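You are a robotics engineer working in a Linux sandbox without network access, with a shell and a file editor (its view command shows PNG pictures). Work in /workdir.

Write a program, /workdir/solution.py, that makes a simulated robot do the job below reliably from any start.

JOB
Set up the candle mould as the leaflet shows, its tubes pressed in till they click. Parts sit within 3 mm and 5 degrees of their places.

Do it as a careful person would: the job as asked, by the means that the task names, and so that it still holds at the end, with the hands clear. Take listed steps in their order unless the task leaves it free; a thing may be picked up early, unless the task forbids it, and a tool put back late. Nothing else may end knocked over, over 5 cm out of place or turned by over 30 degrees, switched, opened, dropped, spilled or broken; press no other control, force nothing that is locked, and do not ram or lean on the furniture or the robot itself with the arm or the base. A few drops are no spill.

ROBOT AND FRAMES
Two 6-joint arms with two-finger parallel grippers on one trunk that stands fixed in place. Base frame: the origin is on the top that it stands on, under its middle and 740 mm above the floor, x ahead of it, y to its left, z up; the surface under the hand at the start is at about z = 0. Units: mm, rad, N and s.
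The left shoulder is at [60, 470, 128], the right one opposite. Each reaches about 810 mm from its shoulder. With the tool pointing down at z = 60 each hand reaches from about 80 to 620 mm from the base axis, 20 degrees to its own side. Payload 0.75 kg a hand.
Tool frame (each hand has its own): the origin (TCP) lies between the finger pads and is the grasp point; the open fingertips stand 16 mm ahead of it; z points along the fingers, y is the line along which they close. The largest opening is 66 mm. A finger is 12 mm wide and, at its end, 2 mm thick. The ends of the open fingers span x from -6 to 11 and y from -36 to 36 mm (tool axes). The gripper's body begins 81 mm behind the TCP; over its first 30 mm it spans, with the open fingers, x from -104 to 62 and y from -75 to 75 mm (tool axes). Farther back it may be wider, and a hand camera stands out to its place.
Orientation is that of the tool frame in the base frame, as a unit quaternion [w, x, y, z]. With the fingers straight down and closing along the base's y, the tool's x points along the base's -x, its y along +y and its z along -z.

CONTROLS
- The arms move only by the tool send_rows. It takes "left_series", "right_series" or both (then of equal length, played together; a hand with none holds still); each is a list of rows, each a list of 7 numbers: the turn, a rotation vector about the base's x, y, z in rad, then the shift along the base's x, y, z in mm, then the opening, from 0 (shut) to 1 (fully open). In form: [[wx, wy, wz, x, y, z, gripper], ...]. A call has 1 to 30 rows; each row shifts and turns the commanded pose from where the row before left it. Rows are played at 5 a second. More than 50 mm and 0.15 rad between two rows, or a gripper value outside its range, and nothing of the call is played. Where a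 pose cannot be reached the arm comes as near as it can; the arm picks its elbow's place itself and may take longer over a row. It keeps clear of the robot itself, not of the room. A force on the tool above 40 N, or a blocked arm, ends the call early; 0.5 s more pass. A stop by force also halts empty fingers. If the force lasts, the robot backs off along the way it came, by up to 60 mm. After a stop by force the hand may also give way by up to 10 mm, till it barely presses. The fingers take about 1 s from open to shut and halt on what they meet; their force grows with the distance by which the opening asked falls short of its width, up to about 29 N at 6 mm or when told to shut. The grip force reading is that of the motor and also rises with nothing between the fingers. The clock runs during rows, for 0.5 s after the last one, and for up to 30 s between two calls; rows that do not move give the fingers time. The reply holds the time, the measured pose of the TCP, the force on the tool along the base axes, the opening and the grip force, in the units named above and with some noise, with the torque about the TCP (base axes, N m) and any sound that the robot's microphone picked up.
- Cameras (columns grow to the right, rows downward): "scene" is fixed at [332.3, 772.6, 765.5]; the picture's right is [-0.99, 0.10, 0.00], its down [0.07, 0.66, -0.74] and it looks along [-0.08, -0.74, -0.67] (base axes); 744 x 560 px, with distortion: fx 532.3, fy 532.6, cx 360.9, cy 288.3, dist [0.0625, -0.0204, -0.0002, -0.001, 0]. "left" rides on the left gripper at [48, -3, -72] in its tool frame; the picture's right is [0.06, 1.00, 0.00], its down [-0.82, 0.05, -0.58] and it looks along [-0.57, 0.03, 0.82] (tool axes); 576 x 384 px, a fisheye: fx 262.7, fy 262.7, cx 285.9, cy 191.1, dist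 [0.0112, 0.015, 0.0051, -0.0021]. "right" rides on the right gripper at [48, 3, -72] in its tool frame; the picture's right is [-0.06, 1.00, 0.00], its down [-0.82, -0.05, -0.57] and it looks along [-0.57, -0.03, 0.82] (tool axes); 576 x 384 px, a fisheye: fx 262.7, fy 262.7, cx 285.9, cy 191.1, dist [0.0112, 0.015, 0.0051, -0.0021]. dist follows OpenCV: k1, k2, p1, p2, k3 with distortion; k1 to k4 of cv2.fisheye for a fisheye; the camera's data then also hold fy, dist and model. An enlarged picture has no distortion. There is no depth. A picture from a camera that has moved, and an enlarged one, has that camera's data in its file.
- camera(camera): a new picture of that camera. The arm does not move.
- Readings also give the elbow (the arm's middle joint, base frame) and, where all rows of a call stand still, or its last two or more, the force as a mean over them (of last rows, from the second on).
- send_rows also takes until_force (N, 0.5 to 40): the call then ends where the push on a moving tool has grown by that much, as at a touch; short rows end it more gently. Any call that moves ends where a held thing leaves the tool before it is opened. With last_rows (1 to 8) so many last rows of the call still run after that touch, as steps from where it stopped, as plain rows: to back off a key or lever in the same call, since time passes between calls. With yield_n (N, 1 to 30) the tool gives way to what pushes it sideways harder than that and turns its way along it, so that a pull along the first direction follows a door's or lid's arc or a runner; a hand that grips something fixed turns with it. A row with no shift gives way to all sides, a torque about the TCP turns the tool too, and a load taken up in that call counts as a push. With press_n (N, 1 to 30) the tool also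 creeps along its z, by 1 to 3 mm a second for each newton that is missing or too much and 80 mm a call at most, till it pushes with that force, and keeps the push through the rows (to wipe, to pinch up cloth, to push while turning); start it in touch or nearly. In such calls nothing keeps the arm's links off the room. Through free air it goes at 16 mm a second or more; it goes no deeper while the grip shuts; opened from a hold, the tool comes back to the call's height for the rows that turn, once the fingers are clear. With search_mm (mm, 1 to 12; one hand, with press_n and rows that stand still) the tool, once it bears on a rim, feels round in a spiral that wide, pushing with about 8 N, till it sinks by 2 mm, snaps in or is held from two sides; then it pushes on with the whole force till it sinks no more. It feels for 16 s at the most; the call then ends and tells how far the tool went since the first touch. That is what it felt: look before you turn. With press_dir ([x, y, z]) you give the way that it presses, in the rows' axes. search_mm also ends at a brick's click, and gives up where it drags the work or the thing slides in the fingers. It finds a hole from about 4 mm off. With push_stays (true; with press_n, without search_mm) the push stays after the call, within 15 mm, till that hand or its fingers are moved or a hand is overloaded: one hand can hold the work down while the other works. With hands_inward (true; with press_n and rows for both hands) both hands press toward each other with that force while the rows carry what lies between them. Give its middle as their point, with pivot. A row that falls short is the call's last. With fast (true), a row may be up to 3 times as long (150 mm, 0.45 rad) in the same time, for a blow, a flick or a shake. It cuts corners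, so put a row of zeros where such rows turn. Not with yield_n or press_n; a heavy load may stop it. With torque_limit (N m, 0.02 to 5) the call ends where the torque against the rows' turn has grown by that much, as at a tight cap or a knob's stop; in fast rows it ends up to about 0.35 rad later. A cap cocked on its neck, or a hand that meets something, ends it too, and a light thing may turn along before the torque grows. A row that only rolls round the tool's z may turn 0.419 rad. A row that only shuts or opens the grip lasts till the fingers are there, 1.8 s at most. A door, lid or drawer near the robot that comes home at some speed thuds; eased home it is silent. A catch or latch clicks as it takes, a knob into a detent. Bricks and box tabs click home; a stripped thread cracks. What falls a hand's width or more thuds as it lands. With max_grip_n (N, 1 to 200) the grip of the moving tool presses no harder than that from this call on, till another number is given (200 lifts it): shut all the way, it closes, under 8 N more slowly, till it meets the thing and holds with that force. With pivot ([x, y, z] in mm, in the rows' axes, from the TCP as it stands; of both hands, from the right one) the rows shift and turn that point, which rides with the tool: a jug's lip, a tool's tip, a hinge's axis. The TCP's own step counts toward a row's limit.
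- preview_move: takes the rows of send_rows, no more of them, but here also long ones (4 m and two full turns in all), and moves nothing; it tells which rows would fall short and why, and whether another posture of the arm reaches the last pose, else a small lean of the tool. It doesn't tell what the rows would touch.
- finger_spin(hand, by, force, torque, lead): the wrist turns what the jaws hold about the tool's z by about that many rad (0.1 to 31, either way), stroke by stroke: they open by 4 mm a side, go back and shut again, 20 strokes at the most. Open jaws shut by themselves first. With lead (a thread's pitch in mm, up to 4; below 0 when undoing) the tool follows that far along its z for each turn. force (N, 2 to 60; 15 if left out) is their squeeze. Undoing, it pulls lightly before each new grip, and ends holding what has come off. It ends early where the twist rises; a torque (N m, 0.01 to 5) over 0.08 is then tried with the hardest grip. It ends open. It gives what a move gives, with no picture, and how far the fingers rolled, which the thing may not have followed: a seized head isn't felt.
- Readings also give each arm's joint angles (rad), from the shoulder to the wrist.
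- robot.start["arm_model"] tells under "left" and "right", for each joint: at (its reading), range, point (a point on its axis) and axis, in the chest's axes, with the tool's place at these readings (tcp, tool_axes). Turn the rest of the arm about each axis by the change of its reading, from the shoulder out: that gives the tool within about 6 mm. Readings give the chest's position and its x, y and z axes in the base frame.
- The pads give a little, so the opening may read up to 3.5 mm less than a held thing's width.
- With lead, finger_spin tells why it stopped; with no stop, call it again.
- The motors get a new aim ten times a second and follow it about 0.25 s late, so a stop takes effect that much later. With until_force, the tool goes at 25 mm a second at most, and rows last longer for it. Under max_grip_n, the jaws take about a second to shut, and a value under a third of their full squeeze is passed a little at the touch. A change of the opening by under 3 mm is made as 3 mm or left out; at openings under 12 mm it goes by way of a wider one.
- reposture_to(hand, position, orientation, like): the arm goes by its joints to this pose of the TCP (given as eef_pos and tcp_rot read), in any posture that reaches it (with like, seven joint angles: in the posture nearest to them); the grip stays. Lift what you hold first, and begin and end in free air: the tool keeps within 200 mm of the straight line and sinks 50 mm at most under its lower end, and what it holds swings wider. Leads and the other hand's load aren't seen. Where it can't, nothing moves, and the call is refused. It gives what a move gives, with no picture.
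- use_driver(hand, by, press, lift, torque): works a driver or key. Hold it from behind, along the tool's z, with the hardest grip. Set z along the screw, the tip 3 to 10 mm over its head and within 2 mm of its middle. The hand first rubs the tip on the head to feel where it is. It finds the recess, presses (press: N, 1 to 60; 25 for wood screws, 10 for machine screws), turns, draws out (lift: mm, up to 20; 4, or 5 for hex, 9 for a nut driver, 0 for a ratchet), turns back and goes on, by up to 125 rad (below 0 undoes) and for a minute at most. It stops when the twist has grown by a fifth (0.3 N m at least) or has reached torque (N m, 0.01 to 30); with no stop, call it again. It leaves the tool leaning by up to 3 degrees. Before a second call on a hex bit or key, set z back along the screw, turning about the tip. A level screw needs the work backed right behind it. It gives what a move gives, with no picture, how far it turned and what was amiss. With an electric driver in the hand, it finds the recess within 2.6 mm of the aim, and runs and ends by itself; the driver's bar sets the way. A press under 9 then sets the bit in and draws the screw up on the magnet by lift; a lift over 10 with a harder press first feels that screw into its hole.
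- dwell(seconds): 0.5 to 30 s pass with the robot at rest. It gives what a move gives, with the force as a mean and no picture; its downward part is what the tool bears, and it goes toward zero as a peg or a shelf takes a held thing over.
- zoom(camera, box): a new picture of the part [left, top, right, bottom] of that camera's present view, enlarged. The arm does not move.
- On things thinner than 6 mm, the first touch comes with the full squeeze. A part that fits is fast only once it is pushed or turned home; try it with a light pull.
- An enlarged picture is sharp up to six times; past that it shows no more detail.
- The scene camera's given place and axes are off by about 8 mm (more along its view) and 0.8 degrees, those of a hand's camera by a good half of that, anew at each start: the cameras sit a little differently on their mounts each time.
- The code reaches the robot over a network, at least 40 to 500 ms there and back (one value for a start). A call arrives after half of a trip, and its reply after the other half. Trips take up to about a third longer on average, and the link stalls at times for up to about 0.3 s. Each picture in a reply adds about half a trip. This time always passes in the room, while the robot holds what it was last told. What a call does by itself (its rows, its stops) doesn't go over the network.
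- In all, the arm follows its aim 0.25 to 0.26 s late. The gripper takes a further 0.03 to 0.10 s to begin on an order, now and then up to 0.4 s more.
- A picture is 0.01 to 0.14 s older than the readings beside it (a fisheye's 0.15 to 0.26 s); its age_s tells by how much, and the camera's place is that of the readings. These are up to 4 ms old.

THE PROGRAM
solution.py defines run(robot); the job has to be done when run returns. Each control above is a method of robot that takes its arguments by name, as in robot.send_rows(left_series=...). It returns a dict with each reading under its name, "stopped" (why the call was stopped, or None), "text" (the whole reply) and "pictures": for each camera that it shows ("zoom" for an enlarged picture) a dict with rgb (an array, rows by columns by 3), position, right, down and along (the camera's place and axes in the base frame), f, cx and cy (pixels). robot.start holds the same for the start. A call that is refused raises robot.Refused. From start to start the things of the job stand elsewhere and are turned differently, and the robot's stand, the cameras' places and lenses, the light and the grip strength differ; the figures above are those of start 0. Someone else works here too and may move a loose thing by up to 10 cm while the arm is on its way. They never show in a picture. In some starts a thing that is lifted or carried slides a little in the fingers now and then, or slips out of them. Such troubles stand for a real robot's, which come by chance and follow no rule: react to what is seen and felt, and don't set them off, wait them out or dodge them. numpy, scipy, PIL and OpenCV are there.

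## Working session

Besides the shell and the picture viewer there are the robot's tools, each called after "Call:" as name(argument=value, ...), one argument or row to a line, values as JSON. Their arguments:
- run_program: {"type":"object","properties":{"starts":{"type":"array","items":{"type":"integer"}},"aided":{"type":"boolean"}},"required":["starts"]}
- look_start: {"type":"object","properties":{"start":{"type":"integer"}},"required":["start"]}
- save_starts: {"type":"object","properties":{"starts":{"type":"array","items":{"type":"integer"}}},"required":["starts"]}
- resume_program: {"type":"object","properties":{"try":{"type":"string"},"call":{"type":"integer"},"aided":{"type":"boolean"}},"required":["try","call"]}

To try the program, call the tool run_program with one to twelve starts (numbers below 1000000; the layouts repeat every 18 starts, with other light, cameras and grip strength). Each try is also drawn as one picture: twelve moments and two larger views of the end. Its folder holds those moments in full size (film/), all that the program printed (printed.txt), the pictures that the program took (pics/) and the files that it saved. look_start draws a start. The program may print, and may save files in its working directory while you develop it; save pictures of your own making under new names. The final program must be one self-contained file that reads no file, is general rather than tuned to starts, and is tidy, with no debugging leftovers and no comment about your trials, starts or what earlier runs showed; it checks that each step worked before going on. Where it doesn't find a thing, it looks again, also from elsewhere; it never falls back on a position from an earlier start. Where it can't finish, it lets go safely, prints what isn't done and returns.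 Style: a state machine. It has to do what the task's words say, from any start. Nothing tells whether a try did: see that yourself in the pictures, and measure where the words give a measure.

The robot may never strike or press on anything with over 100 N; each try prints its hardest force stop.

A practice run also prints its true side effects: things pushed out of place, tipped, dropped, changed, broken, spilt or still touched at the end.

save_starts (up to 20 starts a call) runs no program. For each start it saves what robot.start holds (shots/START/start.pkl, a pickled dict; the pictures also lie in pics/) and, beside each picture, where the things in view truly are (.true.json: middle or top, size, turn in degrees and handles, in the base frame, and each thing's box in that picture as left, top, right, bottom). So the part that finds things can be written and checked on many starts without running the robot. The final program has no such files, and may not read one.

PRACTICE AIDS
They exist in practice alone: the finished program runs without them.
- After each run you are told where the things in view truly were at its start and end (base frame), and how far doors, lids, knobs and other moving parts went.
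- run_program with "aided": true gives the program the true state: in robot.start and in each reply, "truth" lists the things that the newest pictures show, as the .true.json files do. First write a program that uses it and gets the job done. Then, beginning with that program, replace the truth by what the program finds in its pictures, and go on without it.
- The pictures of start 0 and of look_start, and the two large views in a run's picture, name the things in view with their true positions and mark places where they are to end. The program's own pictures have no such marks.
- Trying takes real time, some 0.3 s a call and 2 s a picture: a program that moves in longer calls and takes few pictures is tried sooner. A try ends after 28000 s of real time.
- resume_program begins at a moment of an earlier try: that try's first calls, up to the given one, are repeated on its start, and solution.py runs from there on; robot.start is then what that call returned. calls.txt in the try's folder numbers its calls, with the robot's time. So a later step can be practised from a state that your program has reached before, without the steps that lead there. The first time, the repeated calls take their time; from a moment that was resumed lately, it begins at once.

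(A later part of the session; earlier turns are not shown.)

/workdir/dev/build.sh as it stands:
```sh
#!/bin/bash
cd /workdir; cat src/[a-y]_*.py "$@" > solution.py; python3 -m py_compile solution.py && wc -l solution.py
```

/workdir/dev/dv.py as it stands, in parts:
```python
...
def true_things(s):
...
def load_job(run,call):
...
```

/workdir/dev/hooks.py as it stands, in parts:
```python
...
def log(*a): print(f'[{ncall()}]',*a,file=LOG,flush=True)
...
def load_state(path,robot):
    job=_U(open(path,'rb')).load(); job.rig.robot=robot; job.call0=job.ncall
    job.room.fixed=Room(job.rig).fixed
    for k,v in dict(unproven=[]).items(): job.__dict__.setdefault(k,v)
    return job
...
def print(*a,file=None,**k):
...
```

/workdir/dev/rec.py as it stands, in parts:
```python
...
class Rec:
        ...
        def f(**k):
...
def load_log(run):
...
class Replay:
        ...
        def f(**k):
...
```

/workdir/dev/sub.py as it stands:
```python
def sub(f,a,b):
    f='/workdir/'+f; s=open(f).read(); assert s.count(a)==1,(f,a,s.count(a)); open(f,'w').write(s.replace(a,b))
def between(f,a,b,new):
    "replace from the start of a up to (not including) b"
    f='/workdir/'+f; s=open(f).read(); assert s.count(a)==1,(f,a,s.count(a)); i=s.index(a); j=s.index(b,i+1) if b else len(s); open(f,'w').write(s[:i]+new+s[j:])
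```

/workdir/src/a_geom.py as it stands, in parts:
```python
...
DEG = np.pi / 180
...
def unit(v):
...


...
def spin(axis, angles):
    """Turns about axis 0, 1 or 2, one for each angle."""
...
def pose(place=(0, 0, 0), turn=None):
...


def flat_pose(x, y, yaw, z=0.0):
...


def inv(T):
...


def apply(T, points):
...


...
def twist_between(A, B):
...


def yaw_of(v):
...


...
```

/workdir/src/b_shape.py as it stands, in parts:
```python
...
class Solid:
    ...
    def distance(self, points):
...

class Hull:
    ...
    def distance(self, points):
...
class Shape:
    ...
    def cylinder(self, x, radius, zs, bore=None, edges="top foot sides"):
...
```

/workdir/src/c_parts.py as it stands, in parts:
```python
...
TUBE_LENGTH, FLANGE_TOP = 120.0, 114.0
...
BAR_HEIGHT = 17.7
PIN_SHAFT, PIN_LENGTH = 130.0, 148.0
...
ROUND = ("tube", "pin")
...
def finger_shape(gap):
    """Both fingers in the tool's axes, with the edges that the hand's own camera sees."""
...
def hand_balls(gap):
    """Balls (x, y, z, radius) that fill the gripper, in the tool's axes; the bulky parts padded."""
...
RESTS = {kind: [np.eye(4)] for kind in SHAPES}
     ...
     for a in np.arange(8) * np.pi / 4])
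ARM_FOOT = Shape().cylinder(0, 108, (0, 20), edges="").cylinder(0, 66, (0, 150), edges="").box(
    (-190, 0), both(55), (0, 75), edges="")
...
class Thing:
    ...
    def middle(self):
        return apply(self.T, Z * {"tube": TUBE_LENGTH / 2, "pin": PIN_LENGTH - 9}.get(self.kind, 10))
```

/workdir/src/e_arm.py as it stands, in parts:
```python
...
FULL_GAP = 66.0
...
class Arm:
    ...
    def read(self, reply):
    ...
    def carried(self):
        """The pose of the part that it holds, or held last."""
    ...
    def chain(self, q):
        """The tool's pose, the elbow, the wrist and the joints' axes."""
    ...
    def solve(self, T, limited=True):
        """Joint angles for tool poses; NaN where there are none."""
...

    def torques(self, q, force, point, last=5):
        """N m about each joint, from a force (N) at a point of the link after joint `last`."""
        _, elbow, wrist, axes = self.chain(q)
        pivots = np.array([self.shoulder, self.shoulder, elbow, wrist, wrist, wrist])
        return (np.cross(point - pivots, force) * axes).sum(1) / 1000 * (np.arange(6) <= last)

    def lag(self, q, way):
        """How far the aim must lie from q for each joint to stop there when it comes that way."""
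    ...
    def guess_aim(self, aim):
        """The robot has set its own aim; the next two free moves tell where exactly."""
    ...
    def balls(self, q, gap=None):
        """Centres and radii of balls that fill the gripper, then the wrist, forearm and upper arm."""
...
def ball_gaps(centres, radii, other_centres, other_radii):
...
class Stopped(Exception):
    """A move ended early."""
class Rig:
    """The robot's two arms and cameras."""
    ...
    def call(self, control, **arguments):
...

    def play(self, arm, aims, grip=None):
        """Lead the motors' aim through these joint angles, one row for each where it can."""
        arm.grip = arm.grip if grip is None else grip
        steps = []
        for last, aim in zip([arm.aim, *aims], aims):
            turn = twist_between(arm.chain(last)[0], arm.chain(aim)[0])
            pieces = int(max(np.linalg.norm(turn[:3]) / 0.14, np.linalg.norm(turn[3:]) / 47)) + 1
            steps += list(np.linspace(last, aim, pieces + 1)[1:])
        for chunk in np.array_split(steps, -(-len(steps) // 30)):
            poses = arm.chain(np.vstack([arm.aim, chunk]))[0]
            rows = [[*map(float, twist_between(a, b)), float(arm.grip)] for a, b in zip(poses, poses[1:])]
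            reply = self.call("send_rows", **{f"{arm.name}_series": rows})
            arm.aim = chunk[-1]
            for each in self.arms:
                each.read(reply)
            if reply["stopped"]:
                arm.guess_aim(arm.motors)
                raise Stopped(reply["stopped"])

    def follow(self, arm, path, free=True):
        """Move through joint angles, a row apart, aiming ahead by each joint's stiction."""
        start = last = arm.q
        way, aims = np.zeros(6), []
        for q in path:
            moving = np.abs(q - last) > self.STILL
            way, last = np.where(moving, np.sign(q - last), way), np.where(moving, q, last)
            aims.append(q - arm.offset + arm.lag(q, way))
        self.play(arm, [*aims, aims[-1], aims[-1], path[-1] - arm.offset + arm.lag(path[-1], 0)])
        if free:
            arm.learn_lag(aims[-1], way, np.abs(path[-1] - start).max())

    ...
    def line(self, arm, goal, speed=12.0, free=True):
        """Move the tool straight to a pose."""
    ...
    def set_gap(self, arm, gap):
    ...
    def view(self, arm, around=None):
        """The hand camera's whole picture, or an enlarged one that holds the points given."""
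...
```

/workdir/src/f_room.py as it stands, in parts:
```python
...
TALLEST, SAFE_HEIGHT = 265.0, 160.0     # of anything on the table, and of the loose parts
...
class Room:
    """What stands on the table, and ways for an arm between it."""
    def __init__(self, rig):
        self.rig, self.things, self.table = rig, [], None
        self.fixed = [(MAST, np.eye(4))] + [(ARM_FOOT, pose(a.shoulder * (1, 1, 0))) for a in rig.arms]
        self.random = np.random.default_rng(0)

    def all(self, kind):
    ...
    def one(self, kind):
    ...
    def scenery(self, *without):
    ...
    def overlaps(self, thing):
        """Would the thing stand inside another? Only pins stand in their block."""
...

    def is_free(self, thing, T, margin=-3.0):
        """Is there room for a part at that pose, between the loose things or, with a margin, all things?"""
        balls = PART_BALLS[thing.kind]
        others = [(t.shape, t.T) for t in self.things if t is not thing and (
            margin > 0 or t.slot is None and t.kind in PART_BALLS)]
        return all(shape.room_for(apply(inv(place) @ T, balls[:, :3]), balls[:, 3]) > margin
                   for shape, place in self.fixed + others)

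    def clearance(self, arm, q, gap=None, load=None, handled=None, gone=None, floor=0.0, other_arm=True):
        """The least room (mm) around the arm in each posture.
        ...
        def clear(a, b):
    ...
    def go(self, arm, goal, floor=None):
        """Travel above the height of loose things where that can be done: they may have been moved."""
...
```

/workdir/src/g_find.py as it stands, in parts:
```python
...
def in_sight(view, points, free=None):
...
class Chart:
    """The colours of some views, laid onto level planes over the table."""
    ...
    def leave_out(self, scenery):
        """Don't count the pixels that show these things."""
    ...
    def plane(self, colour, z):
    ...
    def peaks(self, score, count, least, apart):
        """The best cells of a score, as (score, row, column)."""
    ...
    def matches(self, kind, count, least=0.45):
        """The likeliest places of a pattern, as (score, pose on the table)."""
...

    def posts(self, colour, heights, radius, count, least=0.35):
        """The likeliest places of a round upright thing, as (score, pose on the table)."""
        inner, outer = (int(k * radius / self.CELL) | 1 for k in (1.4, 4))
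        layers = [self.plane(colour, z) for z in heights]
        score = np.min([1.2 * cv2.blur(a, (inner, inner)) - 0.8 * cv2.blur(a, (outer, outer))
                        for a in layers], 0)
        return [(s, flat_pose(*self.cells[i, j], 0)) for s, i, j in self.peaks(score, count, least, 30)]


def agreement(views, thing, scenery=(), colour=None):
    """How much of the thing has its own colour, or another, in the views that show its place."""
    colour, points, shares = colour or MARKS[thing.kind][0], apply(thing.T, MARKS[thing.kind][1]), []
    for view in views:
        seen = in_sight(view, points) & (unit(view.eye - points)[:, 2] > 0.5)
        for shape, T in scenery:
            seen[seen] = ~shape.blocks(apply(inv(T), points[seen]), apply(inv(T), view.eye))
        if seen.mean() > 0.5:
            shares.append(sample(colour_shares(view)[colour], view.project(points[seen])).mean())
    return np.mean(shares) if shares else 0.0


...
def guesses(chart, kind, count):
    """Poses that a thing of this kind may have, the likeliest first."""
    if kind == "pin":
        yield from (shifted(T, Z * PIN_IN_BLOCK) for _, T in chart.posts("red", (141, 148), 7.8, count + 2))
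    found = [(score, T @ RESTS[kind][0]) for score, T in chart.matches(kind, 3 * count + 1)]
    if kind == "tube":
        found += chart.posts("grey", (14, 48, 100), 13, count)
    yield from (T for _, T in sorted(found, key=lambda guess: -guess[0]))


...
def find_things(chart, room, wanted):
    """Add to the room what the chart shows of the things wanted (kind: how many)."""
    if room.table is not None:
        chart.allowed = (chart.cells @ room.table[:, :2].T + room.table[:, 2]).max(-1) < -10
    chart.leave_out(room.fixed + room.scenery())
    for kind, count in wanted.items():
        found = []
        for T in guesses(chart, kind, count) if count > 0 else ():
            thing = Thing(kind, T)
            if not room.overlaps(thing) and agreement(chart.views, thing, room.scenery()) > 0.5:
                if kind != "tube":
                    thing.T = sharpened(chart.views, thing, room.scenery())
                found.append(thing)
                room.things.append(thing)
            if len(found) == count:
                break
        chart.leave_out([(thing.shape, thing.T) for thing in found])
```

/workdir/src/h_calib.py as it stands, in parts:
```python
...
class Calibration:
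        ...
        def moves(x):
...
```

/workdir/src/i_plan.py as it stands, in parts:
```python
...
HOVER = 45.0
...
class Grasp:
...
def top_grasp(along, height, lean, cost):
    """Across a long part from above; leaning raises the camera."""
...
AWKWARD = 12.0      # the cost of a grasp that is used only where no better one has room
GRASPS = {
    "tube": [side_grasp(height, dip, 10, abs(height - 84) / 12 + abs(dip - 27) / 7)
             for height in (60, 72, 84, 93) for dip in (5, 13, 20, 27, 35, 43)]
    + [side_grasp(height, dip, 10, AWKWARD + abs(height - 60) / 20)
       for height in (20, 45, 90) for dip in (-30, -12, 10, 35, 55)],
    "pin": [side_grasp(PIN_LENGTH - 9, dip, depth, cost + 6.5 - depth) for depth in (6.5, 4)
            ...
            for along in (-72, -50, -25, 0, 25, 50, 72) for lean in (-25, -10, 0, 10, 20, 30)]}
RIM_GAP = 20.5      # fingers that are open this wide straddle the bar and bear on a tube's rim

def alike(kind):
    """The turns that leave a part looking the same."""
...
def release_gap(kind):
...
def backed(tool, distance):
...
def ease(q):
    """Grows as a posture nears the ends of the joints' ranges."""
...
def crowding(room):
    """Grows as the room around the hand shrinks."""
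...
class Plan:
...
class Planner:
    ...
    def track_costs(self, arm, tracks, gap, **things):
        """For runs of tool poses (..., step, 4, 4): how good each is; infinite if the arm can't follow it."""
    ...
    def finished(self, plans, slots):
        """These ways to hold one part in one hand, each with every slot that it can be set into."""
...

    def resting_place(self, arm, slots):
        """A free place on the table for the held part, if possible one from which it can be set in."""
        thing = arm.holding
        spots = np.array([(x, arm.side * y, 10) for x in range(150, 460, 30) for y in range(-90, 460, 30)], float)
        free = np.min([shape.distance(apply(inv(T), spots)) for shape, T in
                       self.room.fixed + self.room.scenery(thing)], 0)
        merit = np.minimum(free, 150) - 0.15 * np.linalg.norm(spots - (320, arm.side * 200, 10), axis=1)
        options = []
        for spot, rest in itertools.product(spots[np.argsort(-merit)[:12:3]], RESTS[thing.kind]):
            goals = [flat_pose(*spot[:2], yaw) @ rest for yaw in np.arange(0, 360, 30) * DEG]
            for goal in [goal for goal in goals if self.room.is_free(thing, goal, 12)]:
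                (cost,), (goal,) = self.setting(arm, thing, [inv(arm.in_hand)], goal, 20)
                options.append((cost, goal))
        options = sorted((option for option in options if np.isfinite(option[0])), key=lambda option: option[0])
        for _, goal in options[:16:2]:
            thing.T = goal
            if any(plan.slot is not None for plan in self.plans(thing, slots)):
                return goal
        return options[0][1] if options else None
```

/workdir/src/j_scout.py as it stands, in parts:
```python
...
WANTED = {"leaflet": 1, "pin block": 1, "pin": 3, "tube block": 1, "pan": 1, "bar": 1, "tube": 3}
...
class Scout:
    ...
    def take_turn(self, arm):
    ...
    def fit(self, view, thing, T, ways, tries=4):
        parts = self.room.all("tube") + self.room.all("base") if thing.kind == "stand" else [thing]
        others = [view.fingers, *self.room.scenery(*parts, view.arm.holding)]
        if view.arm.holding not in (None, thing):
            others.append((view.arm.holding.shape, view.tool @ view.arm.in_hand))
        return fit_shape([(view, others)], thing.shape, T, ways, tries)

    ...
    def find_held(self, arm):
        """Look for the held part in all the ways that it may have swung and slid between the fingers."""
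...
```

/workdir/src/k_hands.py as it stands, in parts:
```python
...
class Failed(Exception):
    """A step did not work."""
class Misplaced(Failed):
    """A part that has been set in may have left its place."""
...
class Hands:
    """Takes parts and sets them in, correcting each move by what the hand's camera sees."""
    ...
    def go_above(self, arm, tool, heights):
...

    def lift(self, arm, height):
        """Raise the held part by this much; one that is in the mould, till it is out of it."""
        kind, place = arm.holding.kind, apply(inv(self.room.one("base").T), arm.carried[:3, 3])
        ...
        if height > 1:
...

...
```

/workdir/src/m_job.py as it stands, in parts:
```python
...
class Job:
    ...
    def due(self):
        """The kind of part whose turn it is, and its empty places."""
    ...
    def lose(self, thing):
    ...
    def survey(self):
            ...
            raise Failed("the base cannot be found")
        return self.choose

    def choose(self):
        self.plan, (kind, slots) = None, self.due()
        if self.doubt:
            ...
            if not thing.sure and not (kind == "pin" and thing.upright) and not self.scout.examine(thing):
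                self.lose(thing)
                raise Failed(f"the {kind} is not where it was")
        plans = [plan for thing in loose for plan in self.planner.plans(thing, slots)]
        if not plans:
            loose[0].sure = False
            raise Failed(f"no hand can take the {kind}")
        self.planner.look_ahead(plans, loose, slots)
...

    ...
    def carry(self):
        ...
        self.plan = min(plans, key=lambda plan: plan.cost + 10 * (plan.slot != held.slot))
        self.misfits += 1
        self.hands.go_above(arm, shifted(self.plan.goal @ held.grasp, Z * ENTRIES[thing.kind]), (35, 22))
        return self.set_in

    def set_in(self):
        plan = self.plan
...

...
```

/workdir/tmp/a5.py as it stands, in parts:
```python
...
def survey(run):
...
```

View /workdir/tmp/m1.png

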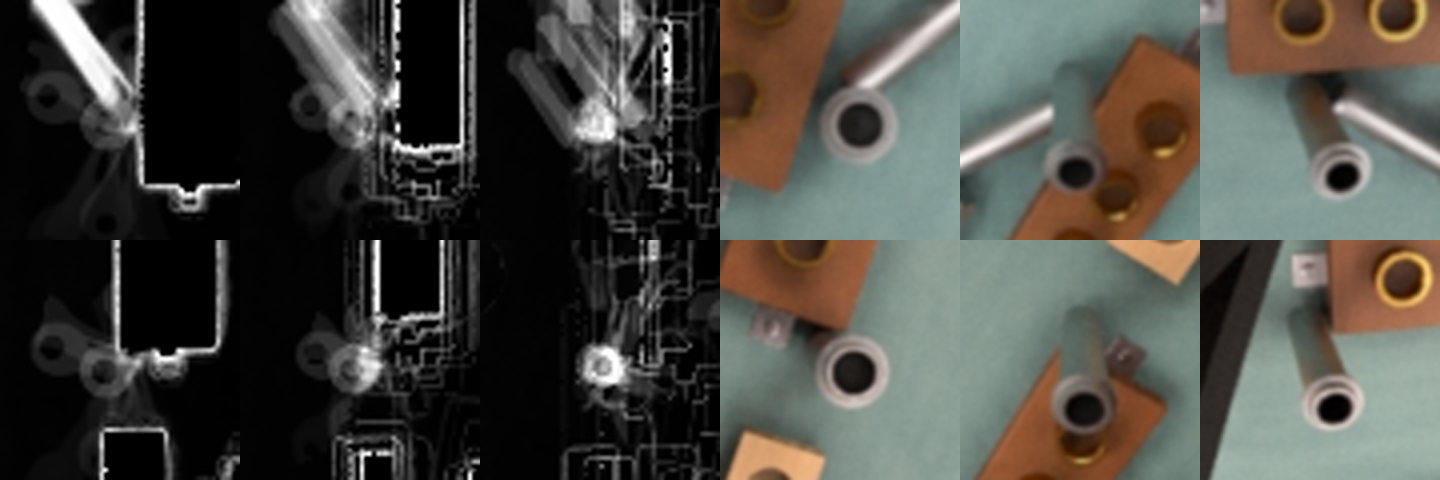

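```bash
cd /workdir; cat > tmp/a6.py <<'E'
exec(open('tmp/a5.py').read().split("if __name__")[0])
for run in sys.argv[1:]:
    J,rig,F=survey(run); s=int(run.split('start')[1]); tr=true_things(s)
    print(run,[t.middle.round() for t in tr if t.kind=='tube'])
    room=Room(rig); room.things=[J.room.one('base')]; room.table=J.room.table
    c=Chart(F); find_things(c,room,{**WANTED,'tube':0})
    for k in range(2):
        print('  ',[(round(float(s),2),T[:2,3].round(),round(float(agreement(F,Thing('tube',T),room.scenery())),2)) for s,T in c.posts("grey", (106,117), 16, 4,0.2)])
        print('  ',[(round(float(s),2),T[:2,3].round()) for s,T in c.matches('tube',4,0.2)])
        if k==0: c.leave_out([(t.shape,t.T) for t in tr if t.kind=='tube' and not t.upright])
E
python3 tmp/a6.py 023_start42 025_start83 025_start78 023_start47 025_start82 024_start73
```

```text
023_start42 [array([246., 104.,  60.]), array([214.,  35.,  15.]), array([214., -71.,  15.])]
   [(0.7, array([ 722., -203.]), 0.44), (0.68, array([722., 248.]), 0.36), (0.67, array([613., 595.]), 0.22), (0.64, array([770., 228.]), 0.78)]
   [(0.9, array([210., -74.])), (0.83, array([207.,  32.])), (0.74, array([210., -98.])), (0.72, array([210., -49.]))]
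   [(0.7, array([ 722., -203.]), 0.44), (0.68, array([242., 105.]), 0.66), (0.68, array([722., 248.]), 0.36), (0.67, array([613., 595.]), 0.22)]
   [(0.37, array([781., 620.])), (0.33, array([ 781., -546.])), (0.29, array([252.,  77.])), (0.29, array([ 784., -374.]))]
025_start83 [array([401.,   8.,  15.]), array([223., 121.,  60.]), array([448., 142.,  15.])]
   [(0.72, array([137., 546.]), 0.0), (0.72, array([134., 578.]), 0.0), (0.71, array([596., 570.]), 0.18), (0.69, array([ 690., -294.]), 0.53)]
   [(0.96, array([452., 144.])), (0.96, array([406.,   7.])), (0.82, array([386.,  14.])), (0.79, array([462., 164.]))]
   [(0.72, array([137., 546.]), 0.0), (0.72, array([134., 578.]), 0.0), (0.71, array([596., 570.]), 0.18), (0.69, array([ 690., -294.]), 0.53)]
   [(0.48, array([ 144., -606.])), (0.4, array([ 165., -602.])), (0.4, array([ 736., -609.])), (0.39, array([179., 609.]))]
025_start78 [array([246., 104.,  60.]), array([214.,  35.,  15.]), array([214., -71.,  15.])]
   [(0.7, array([616., 595.]), 0.27), (0.68, array([ 722., -206.]), 0.43), (0.66, array([722., 248.]), 0.32), (0.65, array([774., 224.]), 0.77)]
   [(0.89, array([210., -70.])), (0.84, array([207.,  32.])), (0.76, array([210., -94.])), (0.7, array([221.,  49.]))]
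   [(0.7, array([616., 595.]), 0.27), (0.68, array([ 722., -206.]), 0.43), (0.66, array([722., 248.]), 0.32), (0.65, array([774., 224.]), 0.77)]
   [(0.33, array([781., 620.])), (0.29, array([252.,  74.])), (0.28, array([ 784., -192.])), (0.28, array([252.,  98.]))]
023_start47 [array([401.,   8.,  15.]), array([223., 121.,  60.]), array([448., 142.,  15.])]
   [(0.72, array([ 690., -294.]), 0.52), (0.71, array([596., 570.]), 0.19), (0.68, array([610., 598.]), 0.67), (0.66, array([ 728., -294.]), 0.89)]
   [(0.97, array([452., 144.])), (0.97, array([406.,   7.])), (0.8, array([386.,  14.])), (0.79, array([462., 164.]))]
   [(0.72, array([ 690., -294.]), 0.52), (0.71, array([596., 570.]), 0.19), (0.68, array([610., 598.]), 0.67), (0.66, array([ 728., -294.]), 0.89)]
   [(0.65, array([ 182., -606.])), (0.65, array([ 151., -606.])), (0.62, array([ 207., -606.])), (0.6, array([168., 606.]))]
025_start82 [array([ 66., 152.,  15.]), array([179., 339.,  15.]), array([311., -20.,  15.])]
   [(0.69, array([ 680., -312.]), 0.77), (0.69, array([ 620., -343.]), 0.21), (0.68, array([602., 108.]), 0.34), (0.66, array([686.,  46.]), 0.72)]
   [(0.96, array([312., -21.])), (0.93, array([179., 340.])), (0.87, array([ 67., 154.])), (0.8, array([305.,   0.]))]
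   [(0.69, array([ 680., -312.]), 0.77), (0.69, array([ 620., -343.]), 0.21), (0.68, array([602., 108.]), 0.34), (0.66, array([686.,  46.]), 0.72)]
   [(0.45, array([242., 553.])), (0.44, array([218., 553.])), (0.41, array([266., 553.])), (0.34, array([193., 553.]))]
024_start73 [array([ 164., -308.,   15.]), array([ 267., -430.,   15.]), array([ -34., -180.,   15.])]
   [(0.71, array([-24., 472.]), 0.0), (0.69, array([-202.,  346.]), 0.26), (0.69, array([ -62., -598.]), 0.0), (0.67, array([ 249., -434.]), 0.61)]
   [(0.94, array([ -38., -178.])), (0.9, array([ 263., -430.])), (0.81, array([ 165., -308.])), (0.77, array([ -31., -158.]))]
   [(0.71, array([-24., 472.]), 0.0), (0.69, array([-202.,  346.]), 0.26), (0.69, array([ -62., -598.]), 0.0), (0.67, array([-31., 500.]), 0.0)]
   [(0.58, array([ 214., -602.])), (0.55, array([ 151., -602.])), (0.54, array([ 176., -602.])), (0.51, array([210., 598.]))]
```

```bash
cd /workdir; cat > tmp/a6.py <<'E'
exec(open('tmp/a5.py').read().split("if __name__")[0])
def rings(c,count,least=0.1):
    bore=cv2.blur(c.plane('black',119),(3,3))
    k=np.hypot(*np.mgrid[-5:6,-5:6])*c.CELL; k=np.float32((k>10.5)&(k<16)); 
    ring=cv2.filter2D(c.plane('grey',116),-1,k/k.sum())
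    return [(round(float(s),2),c.cells[i,j].round(),round(float(bore[i,j]),2),round(float(ring[i,j]),2)) for s,i,j in c.peaks(np.sqrt(np.maximum(bore*ring,0)),count,least,30)]
for run in sys.argv[1:]:
    J,rig,F=survey(run); s=int(run.split('start')[1]); tr=true_things(s)
    up=[t.middle.round() for t in tr if t.kind=='tube' and t.upright]
    print(run,up)
    room=Room(rig); room.things=[J.room.one('base')]; room.table=J.room.table
    c=Chart(F); find_things(c,room,{**WANTED,'tube':0})
    print('  ',rings(c,3))
    for v in F:
        if up and in_sight(v,np.array(up))[0] and unit(v.eye-up[0])[2]>0.8:
            c=Chart([v],v.eye,420); find_things(c,room,{}); print('     1:',round(unit(v.eye-up[0])[2],2),rings(c,2))
E
python3 tmp/a6.py 023_start42 025_start83 025_start78 025_start82 024_start73
```

```text
023_start42 [array([246., 104.,  60.])]
   [(0.84, array([242., 105.]), 0.73, 0.96), (0.3, array([291., 108.]), 0.31, 0.29), (0.24, array([305., 133.]), 0.28, 0.2)]
     1: 1.0 [(0.73, array([243., 102.]), 0.54, 0.99)]
     1: 0.88 [(0.76, array([240., 102.]), 0.92, 0.63)]
     1: 0.88 []
     1: 0.82 [(0.67, array([244., 104.]), 0.63, 0.71), (0.63, array([300., 129.]), 0.85, 0.46)]
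     1: 0.9 [(0.9, array([243., 104.]), 0.83, 0.98), (0.59, array([292., 111.]), 0.89, 0.39)]
     1: 0.83 [(0.9, array([243., 106.]), 0.91, 0.88), (0.37, array([222., -34.]), 0.2, 0.67)]
025_start83 [array([223., 121.,  60.])]
   [(0.86, array([224., 122.]), 0.75, 0.98), (0.27, array([375., 231.]), 0.35, 0.21), (0.27, array([249., 108.]), 0.19, 0.38)]
     1: 0.99 [(0.85, array([226., 121.]), 0.75, 0.98), (0.28, array([250., 107.]), 0.32, 0.25)]
     1: 0.9 []
     1: 0.91 [(0.21, array([292.,  82.]), 0.13, 0.33)]
     1: 0.81 [(0.33, array([384., 259.]), 0.58, 0.19), (0.31, array([289., 150.]), 0.45, 0.21)]
     1: 0.89 [(0.84, array([224., 121.]), 0.76, 0.93), (0.36, array([371., 244.]), 0.59, 0.22)]
     1: 0.83 [(0.55, array([222., 121.]), 0.62, 0.49), (0.23, array([243.,  58.]), 0.2, 0.26)]
025_start78 [array([246., 104.,  60.])]
   [(0.87, array([242., 105.]), 0.79, 0.95), (0.3, array([529., 620.]), 0.16, 0.55), (0.26, array([291., 112.]), 0.26, 0.26)]
     1: 1.0 [(0.78, array([243.,  99.]), 0.68, 0.91)]
     1: 0.88 [(0.74, array([242., 105.]), 0.93, 0.59)]
     1: 0.89 []
     1: 0.82 [(0.78, array([244., 104.]), 0.85, 0.71), (0.62, array([300., 128.]), 0.85, 0.44)]
     1: 0.9 [(0.96, array([242., 104.]), 0.95, 0.97), (0.59, array([291., 111.]), 0.84, 0.41)]
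     1: 0.84 [(0.96, array([241., 104.]), 0.98, 0.93), (0.46, array([255.,  37.]), 0.43, 0.49)]
025_start82 []
   [(0.25, array([294., 147.]), 0.23, 0.28), (0.17, array([207., 301.]), 0.1, 0.3), (0.16, array([ 690., -392.]), 0.05, 0.56)]
024_start73 []
   [(0.4, array([ 176., -308.]), 0.29, 0.56), (0.28, array([ 176., -276.]), 0.23, 0.35), (0.22, array([  81., -262.]), 0.22, 0.22)]
```

```bash
cd /workdir; python3 - <<'E'
exec(open('dev/dv.py').read())
L=load_log('025_start82')
n,k,r=L[127]; print(r.keys()); print([l for l in r['text'].split('\n') if not l.startswith(('left_','right_','chest'))]); print(np.round(k['left_series'],2))
E
cat dev/x6.py | head -40; cat dev/rec.py
```

```text
dict_keys(['stopped', 'text', 'clock', 'left_eef_pos', 'left_tcp_rot', 'left_wrist_force', 'left_wrist_torque', 'left_opening', 'left_grip_force', 'left_joint angles', 'left_elbow', 'left hand out of reach, approached as far as the arm can', 'right_eef_pos', 'right_tcp_rot', 'right_wrist_force', 'right_wrist_torque', 'right_opening', 'right_grip_force', 'right_joint angles', 'right_elbow', "left joints allow a turn about the tool's z of", 'chest position', 'chest axes', 'pictures'])
['clock: 258.1', "left hand out of reach, approached as far as the arm can: row 2 (row 2: the arm would meet the robot's body; short by 5.0 mm and 0.0 rad)", "left joints allow a turn about the tool's z of: [0.698, 0.0]"]
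[[  0.01  -0.    -0.     3.05   1.67 -15.51   0.7 ]
 [ -0.     0.    -0.     2.55  -0.6  -13.7    0.7 ]
 [  0.     0.     0.     0.     0.     0.     0.7 ]
 [  0.     0.     0.     0.     0.     0.     0.7 ]
 [ -0.01   0.     0.    -0.26  -2.44   1.95   0.7 ]]
def run(robot):
    R=REC[0]=Rec(robot); t0=time.time(); c0=time.process_time()
    try:
        J=resumed(R) or Job(R)
        J.run(getattr(J,getattr(J,'state_name','survey'))); rig=J.rig
        log('EXPERIMENT')
        B=J.room.one('base').T; sg=np.sign(B[1,0])
        for rnd in range(3):
            if J.due()[0]: break
            arm=rig.arms[rnd%2]; s=sg*arm.side
            y,pt=B[:3,0]*s,((94.7+5)*s,0,SEATS['pan']+20)
            J.scout.take_turn(arm); rig.set_gap(arm,0)
            at=B@pose(pt)@alike('bar')@pose(turn=spin(1,np.pi))@pose(-TIPS)
            c=J.planner.track_costs(arm,np.stack([backed(at,80),backed(at,60)],-3),0); t=at[c.argmin()]
            J.hands.go_above(arm,backed(t,50),(20,0)); rig.line(arm,backed(t,40),10)
            pan=J.room.one('pan'); b0=J.scout.measure(rig.view(arm,surround(pan.shape,pan.T,10)),pan,pan.T); t=shifted(t,b0[:3,3]-pan.T[:3,3]); rig.line(arm,shifted(t,y*3),6)
            for d in (0,2,3,4,5,6,7,8):
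                rig.line(arm,shifted(t,-y*d),2,free=False); log('  side',d,dd(twist_between(t,arm.tool))[3:])
                if rig.clicked<=2-rnd: break
            rig.line(arm,shifted(t,y*5),3); rig.line(arm,shifted(t,Z*55+y*5),8)
            J.presses=3
            for tb in J.seated('tube'): tb.pressed=0
            J.run(J.choose)
    except Exception: log(traceback.format_exc())
    finally: R.save(); log('END real',round(time.time()-t0),'cpu',round(time.process_time()-c0),'MB',__import__('resource').getrusage(0).ru_maxrss//1024)
import pickle,time,os,glob
class Rec:
    def __init__(s,robot): s.r=robot; s.log=[]; s.Refused=robot.Refused; s.start=robot.start; s.add('start',{},robot.start)
    def add(s,n,k,r):
        d={a:b for a,b in r.items() if a!='pictures'}
        d['pictures']={c:{a:b for a,b in p.items() if a!='rgb' or n=='start'} for c,p in r.get('pictures',{}).items()}
        s.log.append((n,k,d))
    def __getattr__(s,n):
        def f(**k):
            try: r=getattr(s.r,n)(**k)
            except s.Refused as e:
                s.log.append((n,k,{'refused':str(e),'pictures':{}})); raise
            s.add(n,k,r); return r
        return f
    def save(s): pickle.dump(s.log,open('log.pkl','wb'))
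def rundir(run):
    if isinstance(run,int): return sorted(glob.glob(f'/workdir/runs/*_start{run}'))[-1]
    return f'/workdir/runs/{run}'
def load_log(run):
    import cv2
    d=rundir(run); L=pickle.load(open(d+'/log.pkl','rb'))
    files=sorted([f for f in glob.glob(d+'/pics/*.png') if not os.path.basename(f).startswith('000_')],key=lambda f:int(os.path.basename(f).split('_')[0]))
    need=[(i,c,p) for i,(n,k,r) in enumerate(L) for c,p in r['pictures'].items() if 'rgb' not in p]
    for (i,c,p),f in zip(need,files[-len(need):]):
        assert f.endswith(c+'.png'),(i,c,f)
        p['rgb']=cv2.imread(f)[:,:,::-1]; p['file']=f
    return L
class End(BaseException): pass
class Replay:
    class Refused(Exception): pass
    def __init__(s,run,stop=None): s.log=load_log(run); s.start=s.log[0][2]; s.i=0; s.stop=stop or len(s.log)-1
    def __getattr__(s,n):
        def f(**k):
            if s.i>=s.stop: raise End('end of log')
            s.i+=1; m,kk,r=s.log[s.i]
            if m!=n: raise End(f'diverged at {s.i}: {n} vs {m}')
            if 'refused' in r: raise s.Refused(r['refused'])
            return r
        return f
```

```bash
cd /workdir; python3 - <<'E'
import sys; sys.path.insert(0,'dev')
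from sub import *
# arm: rows, shortfalls
between('src/e_arm.py','    def play(self, arm, aims, grip=None):','    def follow(','''    def play(self, arm, aims, grip=None):
        """Lead the motors' aim through these joint angles, one row for each where it can."""
        if np.isnan(aims).any():
            raise Stopped("the arm cannot reach that pose")
        arm.grip = arm.grip if grip is None else grip
        steps = [step for last, aim in zip([arm.aim, *aims], aims) for step in arm.steps(last, aim)]
        for chunk in np.array_split(steps, -(-len(steps) // 30)):
            rows = [[*map(float, move), float(arm.grip)] for move in arm.moves([arm.aim, *chunk])]
            reply = self.call("send_rows", **{f"{arm.name}_series": rows})
            arm.aim = chunk[-1]
            for each in self.arms:
                each.read(reply)
            if reply["stopped"]:
                arm.guess_aim(arm.motors)
                raise Stopped(reply["stopped"])
            if "out of reach" in reply["text"]:
                arm.guess_aim(arm.motors + arm.lag(arm.q, 0))
                raise Stopped("the arm falls short of a pose")

''')
sub('src/e_arm.py','''    def torques(self, q, force''','''    def moves(self, path):
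        """The tool's turn and shift from each posture to the next."""
        poses = self.chain(path)[0]
        return np.array([twist_between(a, b) for a, b in zip(poses, poses[1:])])

    def steps(self, a, b):
        """The postures after a, up to b, at most a row apart."""
        for count in itertools.count(2):
            path = np.linspace(a, b, count)
            if (np.linalg.norm(self.moves(path).reshape(-1, 2, 3), axis=2) < (0.14, 47)).all():
                return path[1:]

    def torques(self, q, force''')
sub('src/c_parts.py','cylinder(0, 66, (0, 150)','cylinder(0, 81, (0, 150)')
sub('src/c_parts.py','''Z * {"tube": TUBE_LENGTH / 2, "pin": PIN_LENGTH - 9}.get(self.kind, 10))''','''Z * {"tube": TUBE_LENGTH / 2, "pin": PIN_LENGTH - 9}.get(self.kind, BAR_HEIGHT / 2))''')
# standing things
between('src/g_find.py','    def posts(self','def agreement','''    def ring(self, colour, z, inner, outer):
        """The share of a colour in a ring around each cell."""
        radii = np.hypot(*np.mgrid[-6:7, -6:7]) * self.CELL
        mask = np.float32((radii >= inner) & (radii < outer))
        return cv2.filter2D(self.plane(colour, z), -1, mask / mask.sum())

    def standing(self, kind, count):
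        """The likeliest places of an upright pin, by its head, or tube, by its bore and flange."""
        if kind == "pin":
            heads = [1.2 * self.ring("red", z, 0, 5.5) - 0.8 * self.ring("red", z, 0, 17.6) for z in (141, 148)]
            found = self.peaks(np.min(heads, 0), count, 0.35, 30)
        else:
            mouths = self.ring("black", TUBE_LENGTH, 0, 5.5) * self.ring("grey", FLANGE_TOP + 2, 10.5, 16)
            found = self.peaks(np.sqrt(np.abs(mouths)), count, 0.55, 30)
        return [(score, flat_pose(*self.cells[i, j], 0)) for score, i, j in found]


''')
sub('src/g_find.py','chart.posts("red", (141, 148), 7.8, count + 2)','chart.standing(kind, count + 2)')
sub('src/g_find.py','chart.posts("grey", (14, 48, 100), 13, count)','chart.standing(kind, count + 2)')
# mirages
sub('src/f_room.py','''        self.rig, self.things, self.table = rig, [], None
''','''        self.rig, self.things, self.table = rig, [], None
        self.mirages = []   # what seemed to be a thing from afar and was none
''')
sub('src/f_room.py','''    def is_free(self''','''    def is_mirage(self, thing):
        return any(other.kind == thing.kind and np.linalg.norm(other.middle - thing.middle) < 20
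                   for other in self.mirages)

    def is_free(self''')
sub('src/g_find.py','''            if not room.overlaps(thing) and agreement(chart.views, thing, room.scenery()) > 0.5:
''','''            if room.overlaps(thing) or room.is_mirage(thing):
                continue
            if agreement(chart.views, thing, room.scenery()) > 0.5:
''')
sub('src/m_job.py','''                self.lose(thing)
                raise Failed(f"the {kind} is not where it was")''','''                self.lose(thing)
                self.room.mirages.append(thing)
                raise Failed(f"the {kind} is not where it was")''')
sub('src/m_job.py','''                return self.choose
        raise Misplaced(f"a {kind} cannot be found")''','''                return self.choose
        self.room.mirages.clear()
        raise Misplaced(f"a {kind} cannot be found")''')
sub('dev/hooks.py',"    job.room.fixed=Room(job.rig).fixed\n","    job.room.fixed=Room(job.rig).fixed; job.room.__dict__.setdefault('mirages',[])\n")
E
(python3 tmp/a5.py $(cd runs; ls -d 023* 024_start73) > tmp/o1.txt &  python3 tmp/a5.py $(cd runs; ls -d 025*) > tmp/o2.txt; wait); cat tmp/o1.txt tmp/o2.txt
```

```text
023_start36 0 12 ['leaflet?']
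023_start37 1 12 ['leaflet?', 'pin [  96. -188.  144.] upTrue off 61 ([  99. -249.  144.])']
023_start42 6 12 ['leaflet [ 1. -3.  2.] -0.8']
023_start47 11 12 ['leaflet [2. 2. 1.] -0.5']
024_start73 1 12 ['leaflet?', 'pin [  96. -187.  144.] upTrue off 62 ([  99. -249.  144.])']
025_start78 6 12 ['leaflet [ 2. -3.  0.] -0.8']
025_start79 7 12 ['leaflet?', 'pin [459. 214. 144.] upTrue off 9 ([462. 205. 144.])', 'tube [119. 315.  15.] upFalse off 10 ([129. 315.  15.])']
025_start80 8 12 ['leaflet [-0.  8.  3.] -1.5']
025_start81 9 12 ['leaflet [-5.  5.  1.] -0.1']
025_start82 10 12 ['leaflet [-1. -1. -1.] 0.8']
025_start83 11 12 ['leaflet [ 1.  1. -0.] -0.6']
```

```bash
cd /workdir; python3 - <<'E'
import sys; sys.path.insert(0,'dev')
from sub import *
sub('src/i_plan.py','''RIM_GAP = 20.5 ''','''for long_part in ("pan", "bar"):     # one that has tumbled is taken off its middle, which is left to the other hand
    GRASPS[long_part] += [Grasp(inv(rest) @ top_grasp(along, 4.0, lean, 0).tool, AWKWARD + abs(abs(along) - 42) / 5)
                          for rest in RESTS[long_part][1:] for along in (-70, -42, -15, 15, 42, 70)
                          for lean in (-20, 0, 20)]
RIM_GAP = 20.5 ''')
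sub('src/i_plan.py','''    def resting_place(self, arm, slots):''','''    def handing_over(self, giver, slots):
        """A posture in which to hold the part out, and the other hand's plan for it; None if there is none."""
        thing, taker = giver.holding, self.room.rig.other(giver)
        gap = release_gap(thing.kind)
        plans = [Plan(grasp.cost, taker, thing, turn @ grasp.tool, gap)
                 for grasp in GRASPS[thing.kind] for turn in alike(thing.kind)]
        own, other = hand_balls(gap), hand_balls(FULL_GAP)
        for plan in plans:
            tools = giver.in_hand @ np.array([plan.grasp, backed(plan.grasp, HOVER)])
            plan.cost += 3 * crowding(ball_gaps(apply(tools, own[:, :3]), own[:, 3], other[:, :3], other[:, 3]).min() - 6)
        plans = sorted(self.finished([plan for plan in plans if np.isfinite(plan.cost)], slots), key=lambda p: p.cost)
        places = self.room.random.uniform((220, -160, 240), (420, 160, 380), (4000, 3))
        poses = pose(places, Rotation.random(len(places), random_state=self.room.random).as_matrix())
        poses = poses[self.room.clearance(giver, giver.solve(poses @ inv(giver.in_hand)), load=giver.load,
                                          floor=SAFE_HEIGHT, other_arm=False) > 20]
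        held_out, options = giver.solve(poses @ inv(giver.in_hand)), []
        for plan in plans[:12]:
            tracks = np.stack([backed(poses @ plan.grasp, far) for far in (2 * HOVER, HOVER, 0)], -3)
            costs = self.track_costs(taker, tracks, gap, gone=thing, floor=SAFE_HEIGHT) + ease(held_out)
            costs += plan.cost + 6 * tracks[:, 0, 2, 2] + 6 * np.abs(poses[:, 2, 0])
            for k in np.argsort(costs)[:8]:
                (centres, radii), theirs = giver.balls(held_out[k]), taker.balls(taker.solve(tracks[k]), gap)
                if np.isfinite(costs[k]) and ball_gaps(centres[-14:], radii[-14:], *theirs).min() > 30:
                    options.append((costs[k], held_out[k], plan))
        return min(options, key=lambda option: option[0])[1:] if options else None

    def resting_place(self, arm, slots):''')
sub('src/k_hands.py','''    def lift(self, arm, height):''','''    def pass_on(self, giver, posture, plan):
        """Hold the part out, and take it with the other hand."""
        taker, thing = plan.arm, plan.thing
        self.scout.take_turn(giver)
        self.room.go(giver, posture)
        self.scout.find_held(giver)
        thing.T = giver.carried
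        self.room.go(taker, taker.solve(backed(thing.T @ plan.grasp, 2 * HOVER)))
        try:
            self.grasp(plan)
            giver.holding = None
        finally:
            idle = taker if giver.holding else giver
            self.rig.set_gap(idle, release_gap(thing.kind))
            self.rig.line(idle, backed(idle.tool, HOVER), 10)

    def lift(self, arm, height):''')
sub('src/m_job.py','''        if not plans:
            return self.put_down
        self.plan = min(plans, key=lambda plan: plan.cost + 10''','''        if not plans:
            return self.put_down if thing.kind in ROUND else self.hand_over
        self.plan = min(plans, key=lambda plan: plan.cost + 10''')
sub('src/m_job.py','''    def set_in(self):''','''    def hand_over(self):
        giver, self.misfits = self.plan.arm, self.misfits + 1
        found = self.planner.handing_over(giver, self.due()[1])
        if not found:
            return self.put_down
        try:
            self.hands.pass_on(giver, *found)
        finally:
            self.plan = self.plan if giver.holding else found[1]
        return self.carry

    def set_in(self):''')
sub('src/m_job.py','''        self.misfits += 1
        self.hands.go_above(''','''        self.misfits += 1
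        self.scout.take_turn(arm)
        self.hands.go_above(''')
sub('src/j_scout.py','''        if view.arm.holding not in (None, thing):
''','''        other = self.rig.other(view.arm)
        if other.holding:
            others.append((finger_shape(other.gap), other.tool))
        if view.arm.holding not in (None, thing):
''')
E
cat > tmp/a7.py <<'E'
exec(open('dev/dv.py').read())
import os,re
run='025_start80'
txt=open(f'runs/{run}/out.txt').read()
print('\n'.join(l for l in txt.split('\n') if '>>' in l or 'PRINT' in l)[-3300:-1700])
E
python3 tmp/a7.py
```

```text
[0] >> survey 0s c0 
[44] >> choose 92s c0 
[51] >> take 123s c0 ('left', 'tube', array([470.,  39.,  16.]), -60.0, np.float64(10.9), np.float64(45.9))
[56] PRINT take: the tube is not under the hand
[56] >> recover 144s c0 
[58] >> choose 148s c0 
[58] >> search 148s c0 
[62] >> choose 157s c0 
[64] >> take 160s c0 ('left', 'tube', array([448., -30.,  15.]), -60.0, np.float64(10.7), np.float64(45.9))
[78] >> carry 195s c0 
[81] >> set_in 205s c0 
[88] >> press 216s c0 
[92] >> release 223s c1 
[95] >> choose 227s c1 
[95] >> take 227s c1 ('left', 'tube', array([183.,  40.,  17.]), 60.0, np.float64(5.9), np.float64(45.9))
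[110] >> carry 259s c1 
[113] >> set_in 268s c1 
[126] >> press 285s c1 
[130] >> release 293s c2 
[133] >> choose 297s c2 
[133] >> take 297s c2 ('left', 'tube', array([484., 270.,  17.]), 0.0, np.float64(13.2), np.float64(37.9))
[149] >> carry 329s c2 
[152] >> set_in 339s c2 
[162] >> press 352s c2 
[166] >> release 360s c3 
[169] >> choose 364s c3 
[173] >> take 378s c3 ('right', '
```

```bash
cd /workdir; cat > tmp/a7.py <<'E'
exec(open('dev/dv.py').read())
import os,re
run='025_start80'
txt=open(f'runs/{run}/out.txt').read()
n=int(re.findall(r'\[(\d+)\] PRINT choose: no hand',txt)[0])
c=max(k for k in (int(f[6:-4]) for f in os.listdir('runs/'+run) if f.startswith('state_')) if k<=n)
J=load_job(run,c); J.room.fixed=Room(J.rig).fixed; J.room.mirages=[]
bar=J.room.one('bar'); print(bar.T.round(2))
T0=flat_pose(*bar.middle[:2],yaw_of(bar.T[:3,0]))
pan=J.room.one('pan')
for th,rest in [(bar,r) for r in RESTS['bar'][1:]]+[(pan,RESTS['pan'][1])]:
    if th is pan: J.room.things.remove(bar); pan.slot=None
    th.T=T0@rest; t=time.time()
    P=J.planner.plans(th,[0.0]); p=min(P,key=lambda p:p.cost); print(th.kind,len(P),p.cost,p.arm.name,p.slot,p.grasp[:3,3],round(time.time()-t,1)); t=time.time()
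    a=p.arm; a.holding,a.in_hand=th,inv(p.grasp)
    r=J.planner.handing_over(a,[0.0]); print(round(time.time()-t,1))
    if r:
        q,pl=r; T=a.chain(q)[0]@a.in_hand; print('  q',q,'T',T[:3,3],T[:3,0],T[:3,2],'taker',pl.arm.name,pl.cost,pl.grasp[:3,3],pl.grasp[:3,2],pl.arm.solve(T@pl.grasp))
    a.holding=None
E
python3 tmp/a7.py
```

```text
[[   0.36   -0.      0.93  106.86]
 [   0.93    0.     -0.36 -103.83]
 [   0.      1.      0.     15.66]
 [   0.      0.      0.      1.  ]]
bar 47 217.03961248239662 left None [44.11 13.39  8.85] 0.4
1.1
  q [-0.77  0.14  1.89 -1.81  0.86 -2.6 ] T [279.44  -9.79 245.03] [0.95 0.3  0.09] [-0.05 -0.12  0.99] taker right 9.850016679629846 [-8.5   0.   19.11] [ 0.34 -0.   -0.94] [ 1.25  0.27  1.17 -0.29  1.37 -2.17]
bar 47 217.03961248239665 left None [ 44.11 -13.39   8.85] 0.3
1.2
  q [-0.81  0.44  1.28 -1.41  1.27  0.25] T [309.61 -87.95 281.74] [-0.62  0.78 -0.07] [-0.23 -0.09  0.97] taker right 9.850016679629846 [-8.5   0.   19.11] [ 0.34 -0.   -0.94] [0.88 0.14 1.19 0.22 1.53 1.76]
bar 36 217.03961248239662 left None [44.11 -0.   -3.74] 0.2
1.7
  q [-0.82  0.82  0.91 -2.3   1.72 -2.4 ] T [283.45 -27.13 369.69] [ 0.97 -0.15  0.19] [-0.24 -0.56  0.79] taker right 8.22540040442282 [-6.04  0.   19.54] [ 0.17 -0.   -0.98] [ 1.19  0.04  1.16 -0.2   1.23 -1.8 ]
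pan 36 218.09304759690045 left None [44.11 -0.    3.06] 0.1
1.2
  q [-0.91  0.23  1.81 -2.35  1.31  0.46] T [292.   -37.14 364.96] [-0.76  0.64  0.07] [-0.51 -0.66  0.54] taker right 6.610498681651862 [-6.04  0.   19.04] [ 0.17 -0.   -0.98] [ 1.05 -0.17  1.59  0.1   0.71  1.65]
```

```bash
cd /workdir; cat > dev/x7.py <<'E'
# development only: make test situations by letting go of parts
START=int(os.getcwd().split('start')[-1]); TODO=list(eval(open('/workdir/tmp/chaos.py').read()).get(START,[]))
def _drop(rig,arm):
    log('   LETGO',arm.holding.kind,arm.carried[:3,3].round()); rig.play(arm,[arm.aim]*5,grip=1.0); rig.play(arm,[arm.aim]*6,grip=0.0)
    raise Stopped('test: let go')
def _next(kind,mode):
    for t in TODO:
        if t[0]==kind and t[1]==mode:
            if len(t)>3 and t[3]>0: TODO[TODO.index(t)]=(*t[:3],t[3]-1); return None
            TODO.remove(t); return t
_travel=Rig.travel
def travel(self,arm,corners,*a,**k):
    t=arm.holding and sys._getframe(2).f_code.co_name=='go_above' and sys._getframe(3).f_code.co_name=='carry' and _next(arm.holding.kind,'drop')
    if not t: return _travel(self,arm,corners,*a,**k)
    P=np.array([arm.q,*corners]); L=np.r_[0,np.cumsum(np.linalg.norm(np.diff(arm.chain(P)[0][:,:3,3],axis=0),axis=1)+1e-6)]; s=t[2]*L[-1]
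    _travel(self,arm,[*P[1:][L[1:]<s],np.array([np.interp(s,L,j) for j in P.T])]); _drop(self,arm)
Rig.travel=travel
_lift=Hands.lift
def lift(self,arm,height):
    _lift(self,arm,height)
    if height<=0: return
    kind=arm.holding.kind
    if _next(kind,'lift'): _drop(self.rig,arm)
    t=_next(kind,'tumble')
    if t:
        room=self.room; best=None
        for x in range(150,480,25):
            for y in range(100,480,25):
                spot=np.array([x,arm.side*y,10.]); free=min(sh.distance(apply(inv(T),spot[None]))[0] for sh,T in room.fixed+room.scenery(arm.holding))
                if free<100: continue
                G=np.array([flat_pose(x,arm.side*y,yaw*DEG,z)@pose(turn=spin(0,t[2]*DEG)) for z in (t[4] if len(t)>4 else 105,) for yaw in range(0,360,20)])
                q=arm.solve(G@inv(arm.in_hand)); c=room.clearance(arm,q,66,load=arm.load); s=np.where(c>8,min(free,150)+np.minimum(c,15)-3*ease(np.nan_to_num(q)),-1e9)
                if best is None or s.max()>best[0]: best=s.max(),q[s.argmax()]
        log('   tumble',best); room.go(arm,best[1]); _drop(self.rig,arm)
Hands.lift=lift
E
cat > tmp/chaos.py <<'E'
{84:[('bar','tumble',80)],85:[('pan','tumble',115,0,150),('pin','drop',0.5)],86:[('bar','tumble',115,0,150),('pin','drop',0.3,1)],87:[('pin','lift',0),('tube','drop',0.6,1)],88:[('pan','drop',0.5),('bar','drop',0.5)],89:[('bar','tumble',-80),('pin','drop',0.7,2)]}
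E
dev/build.sh dev/hooks.py dev/x7.py
```

```text
2390 solution.py
```

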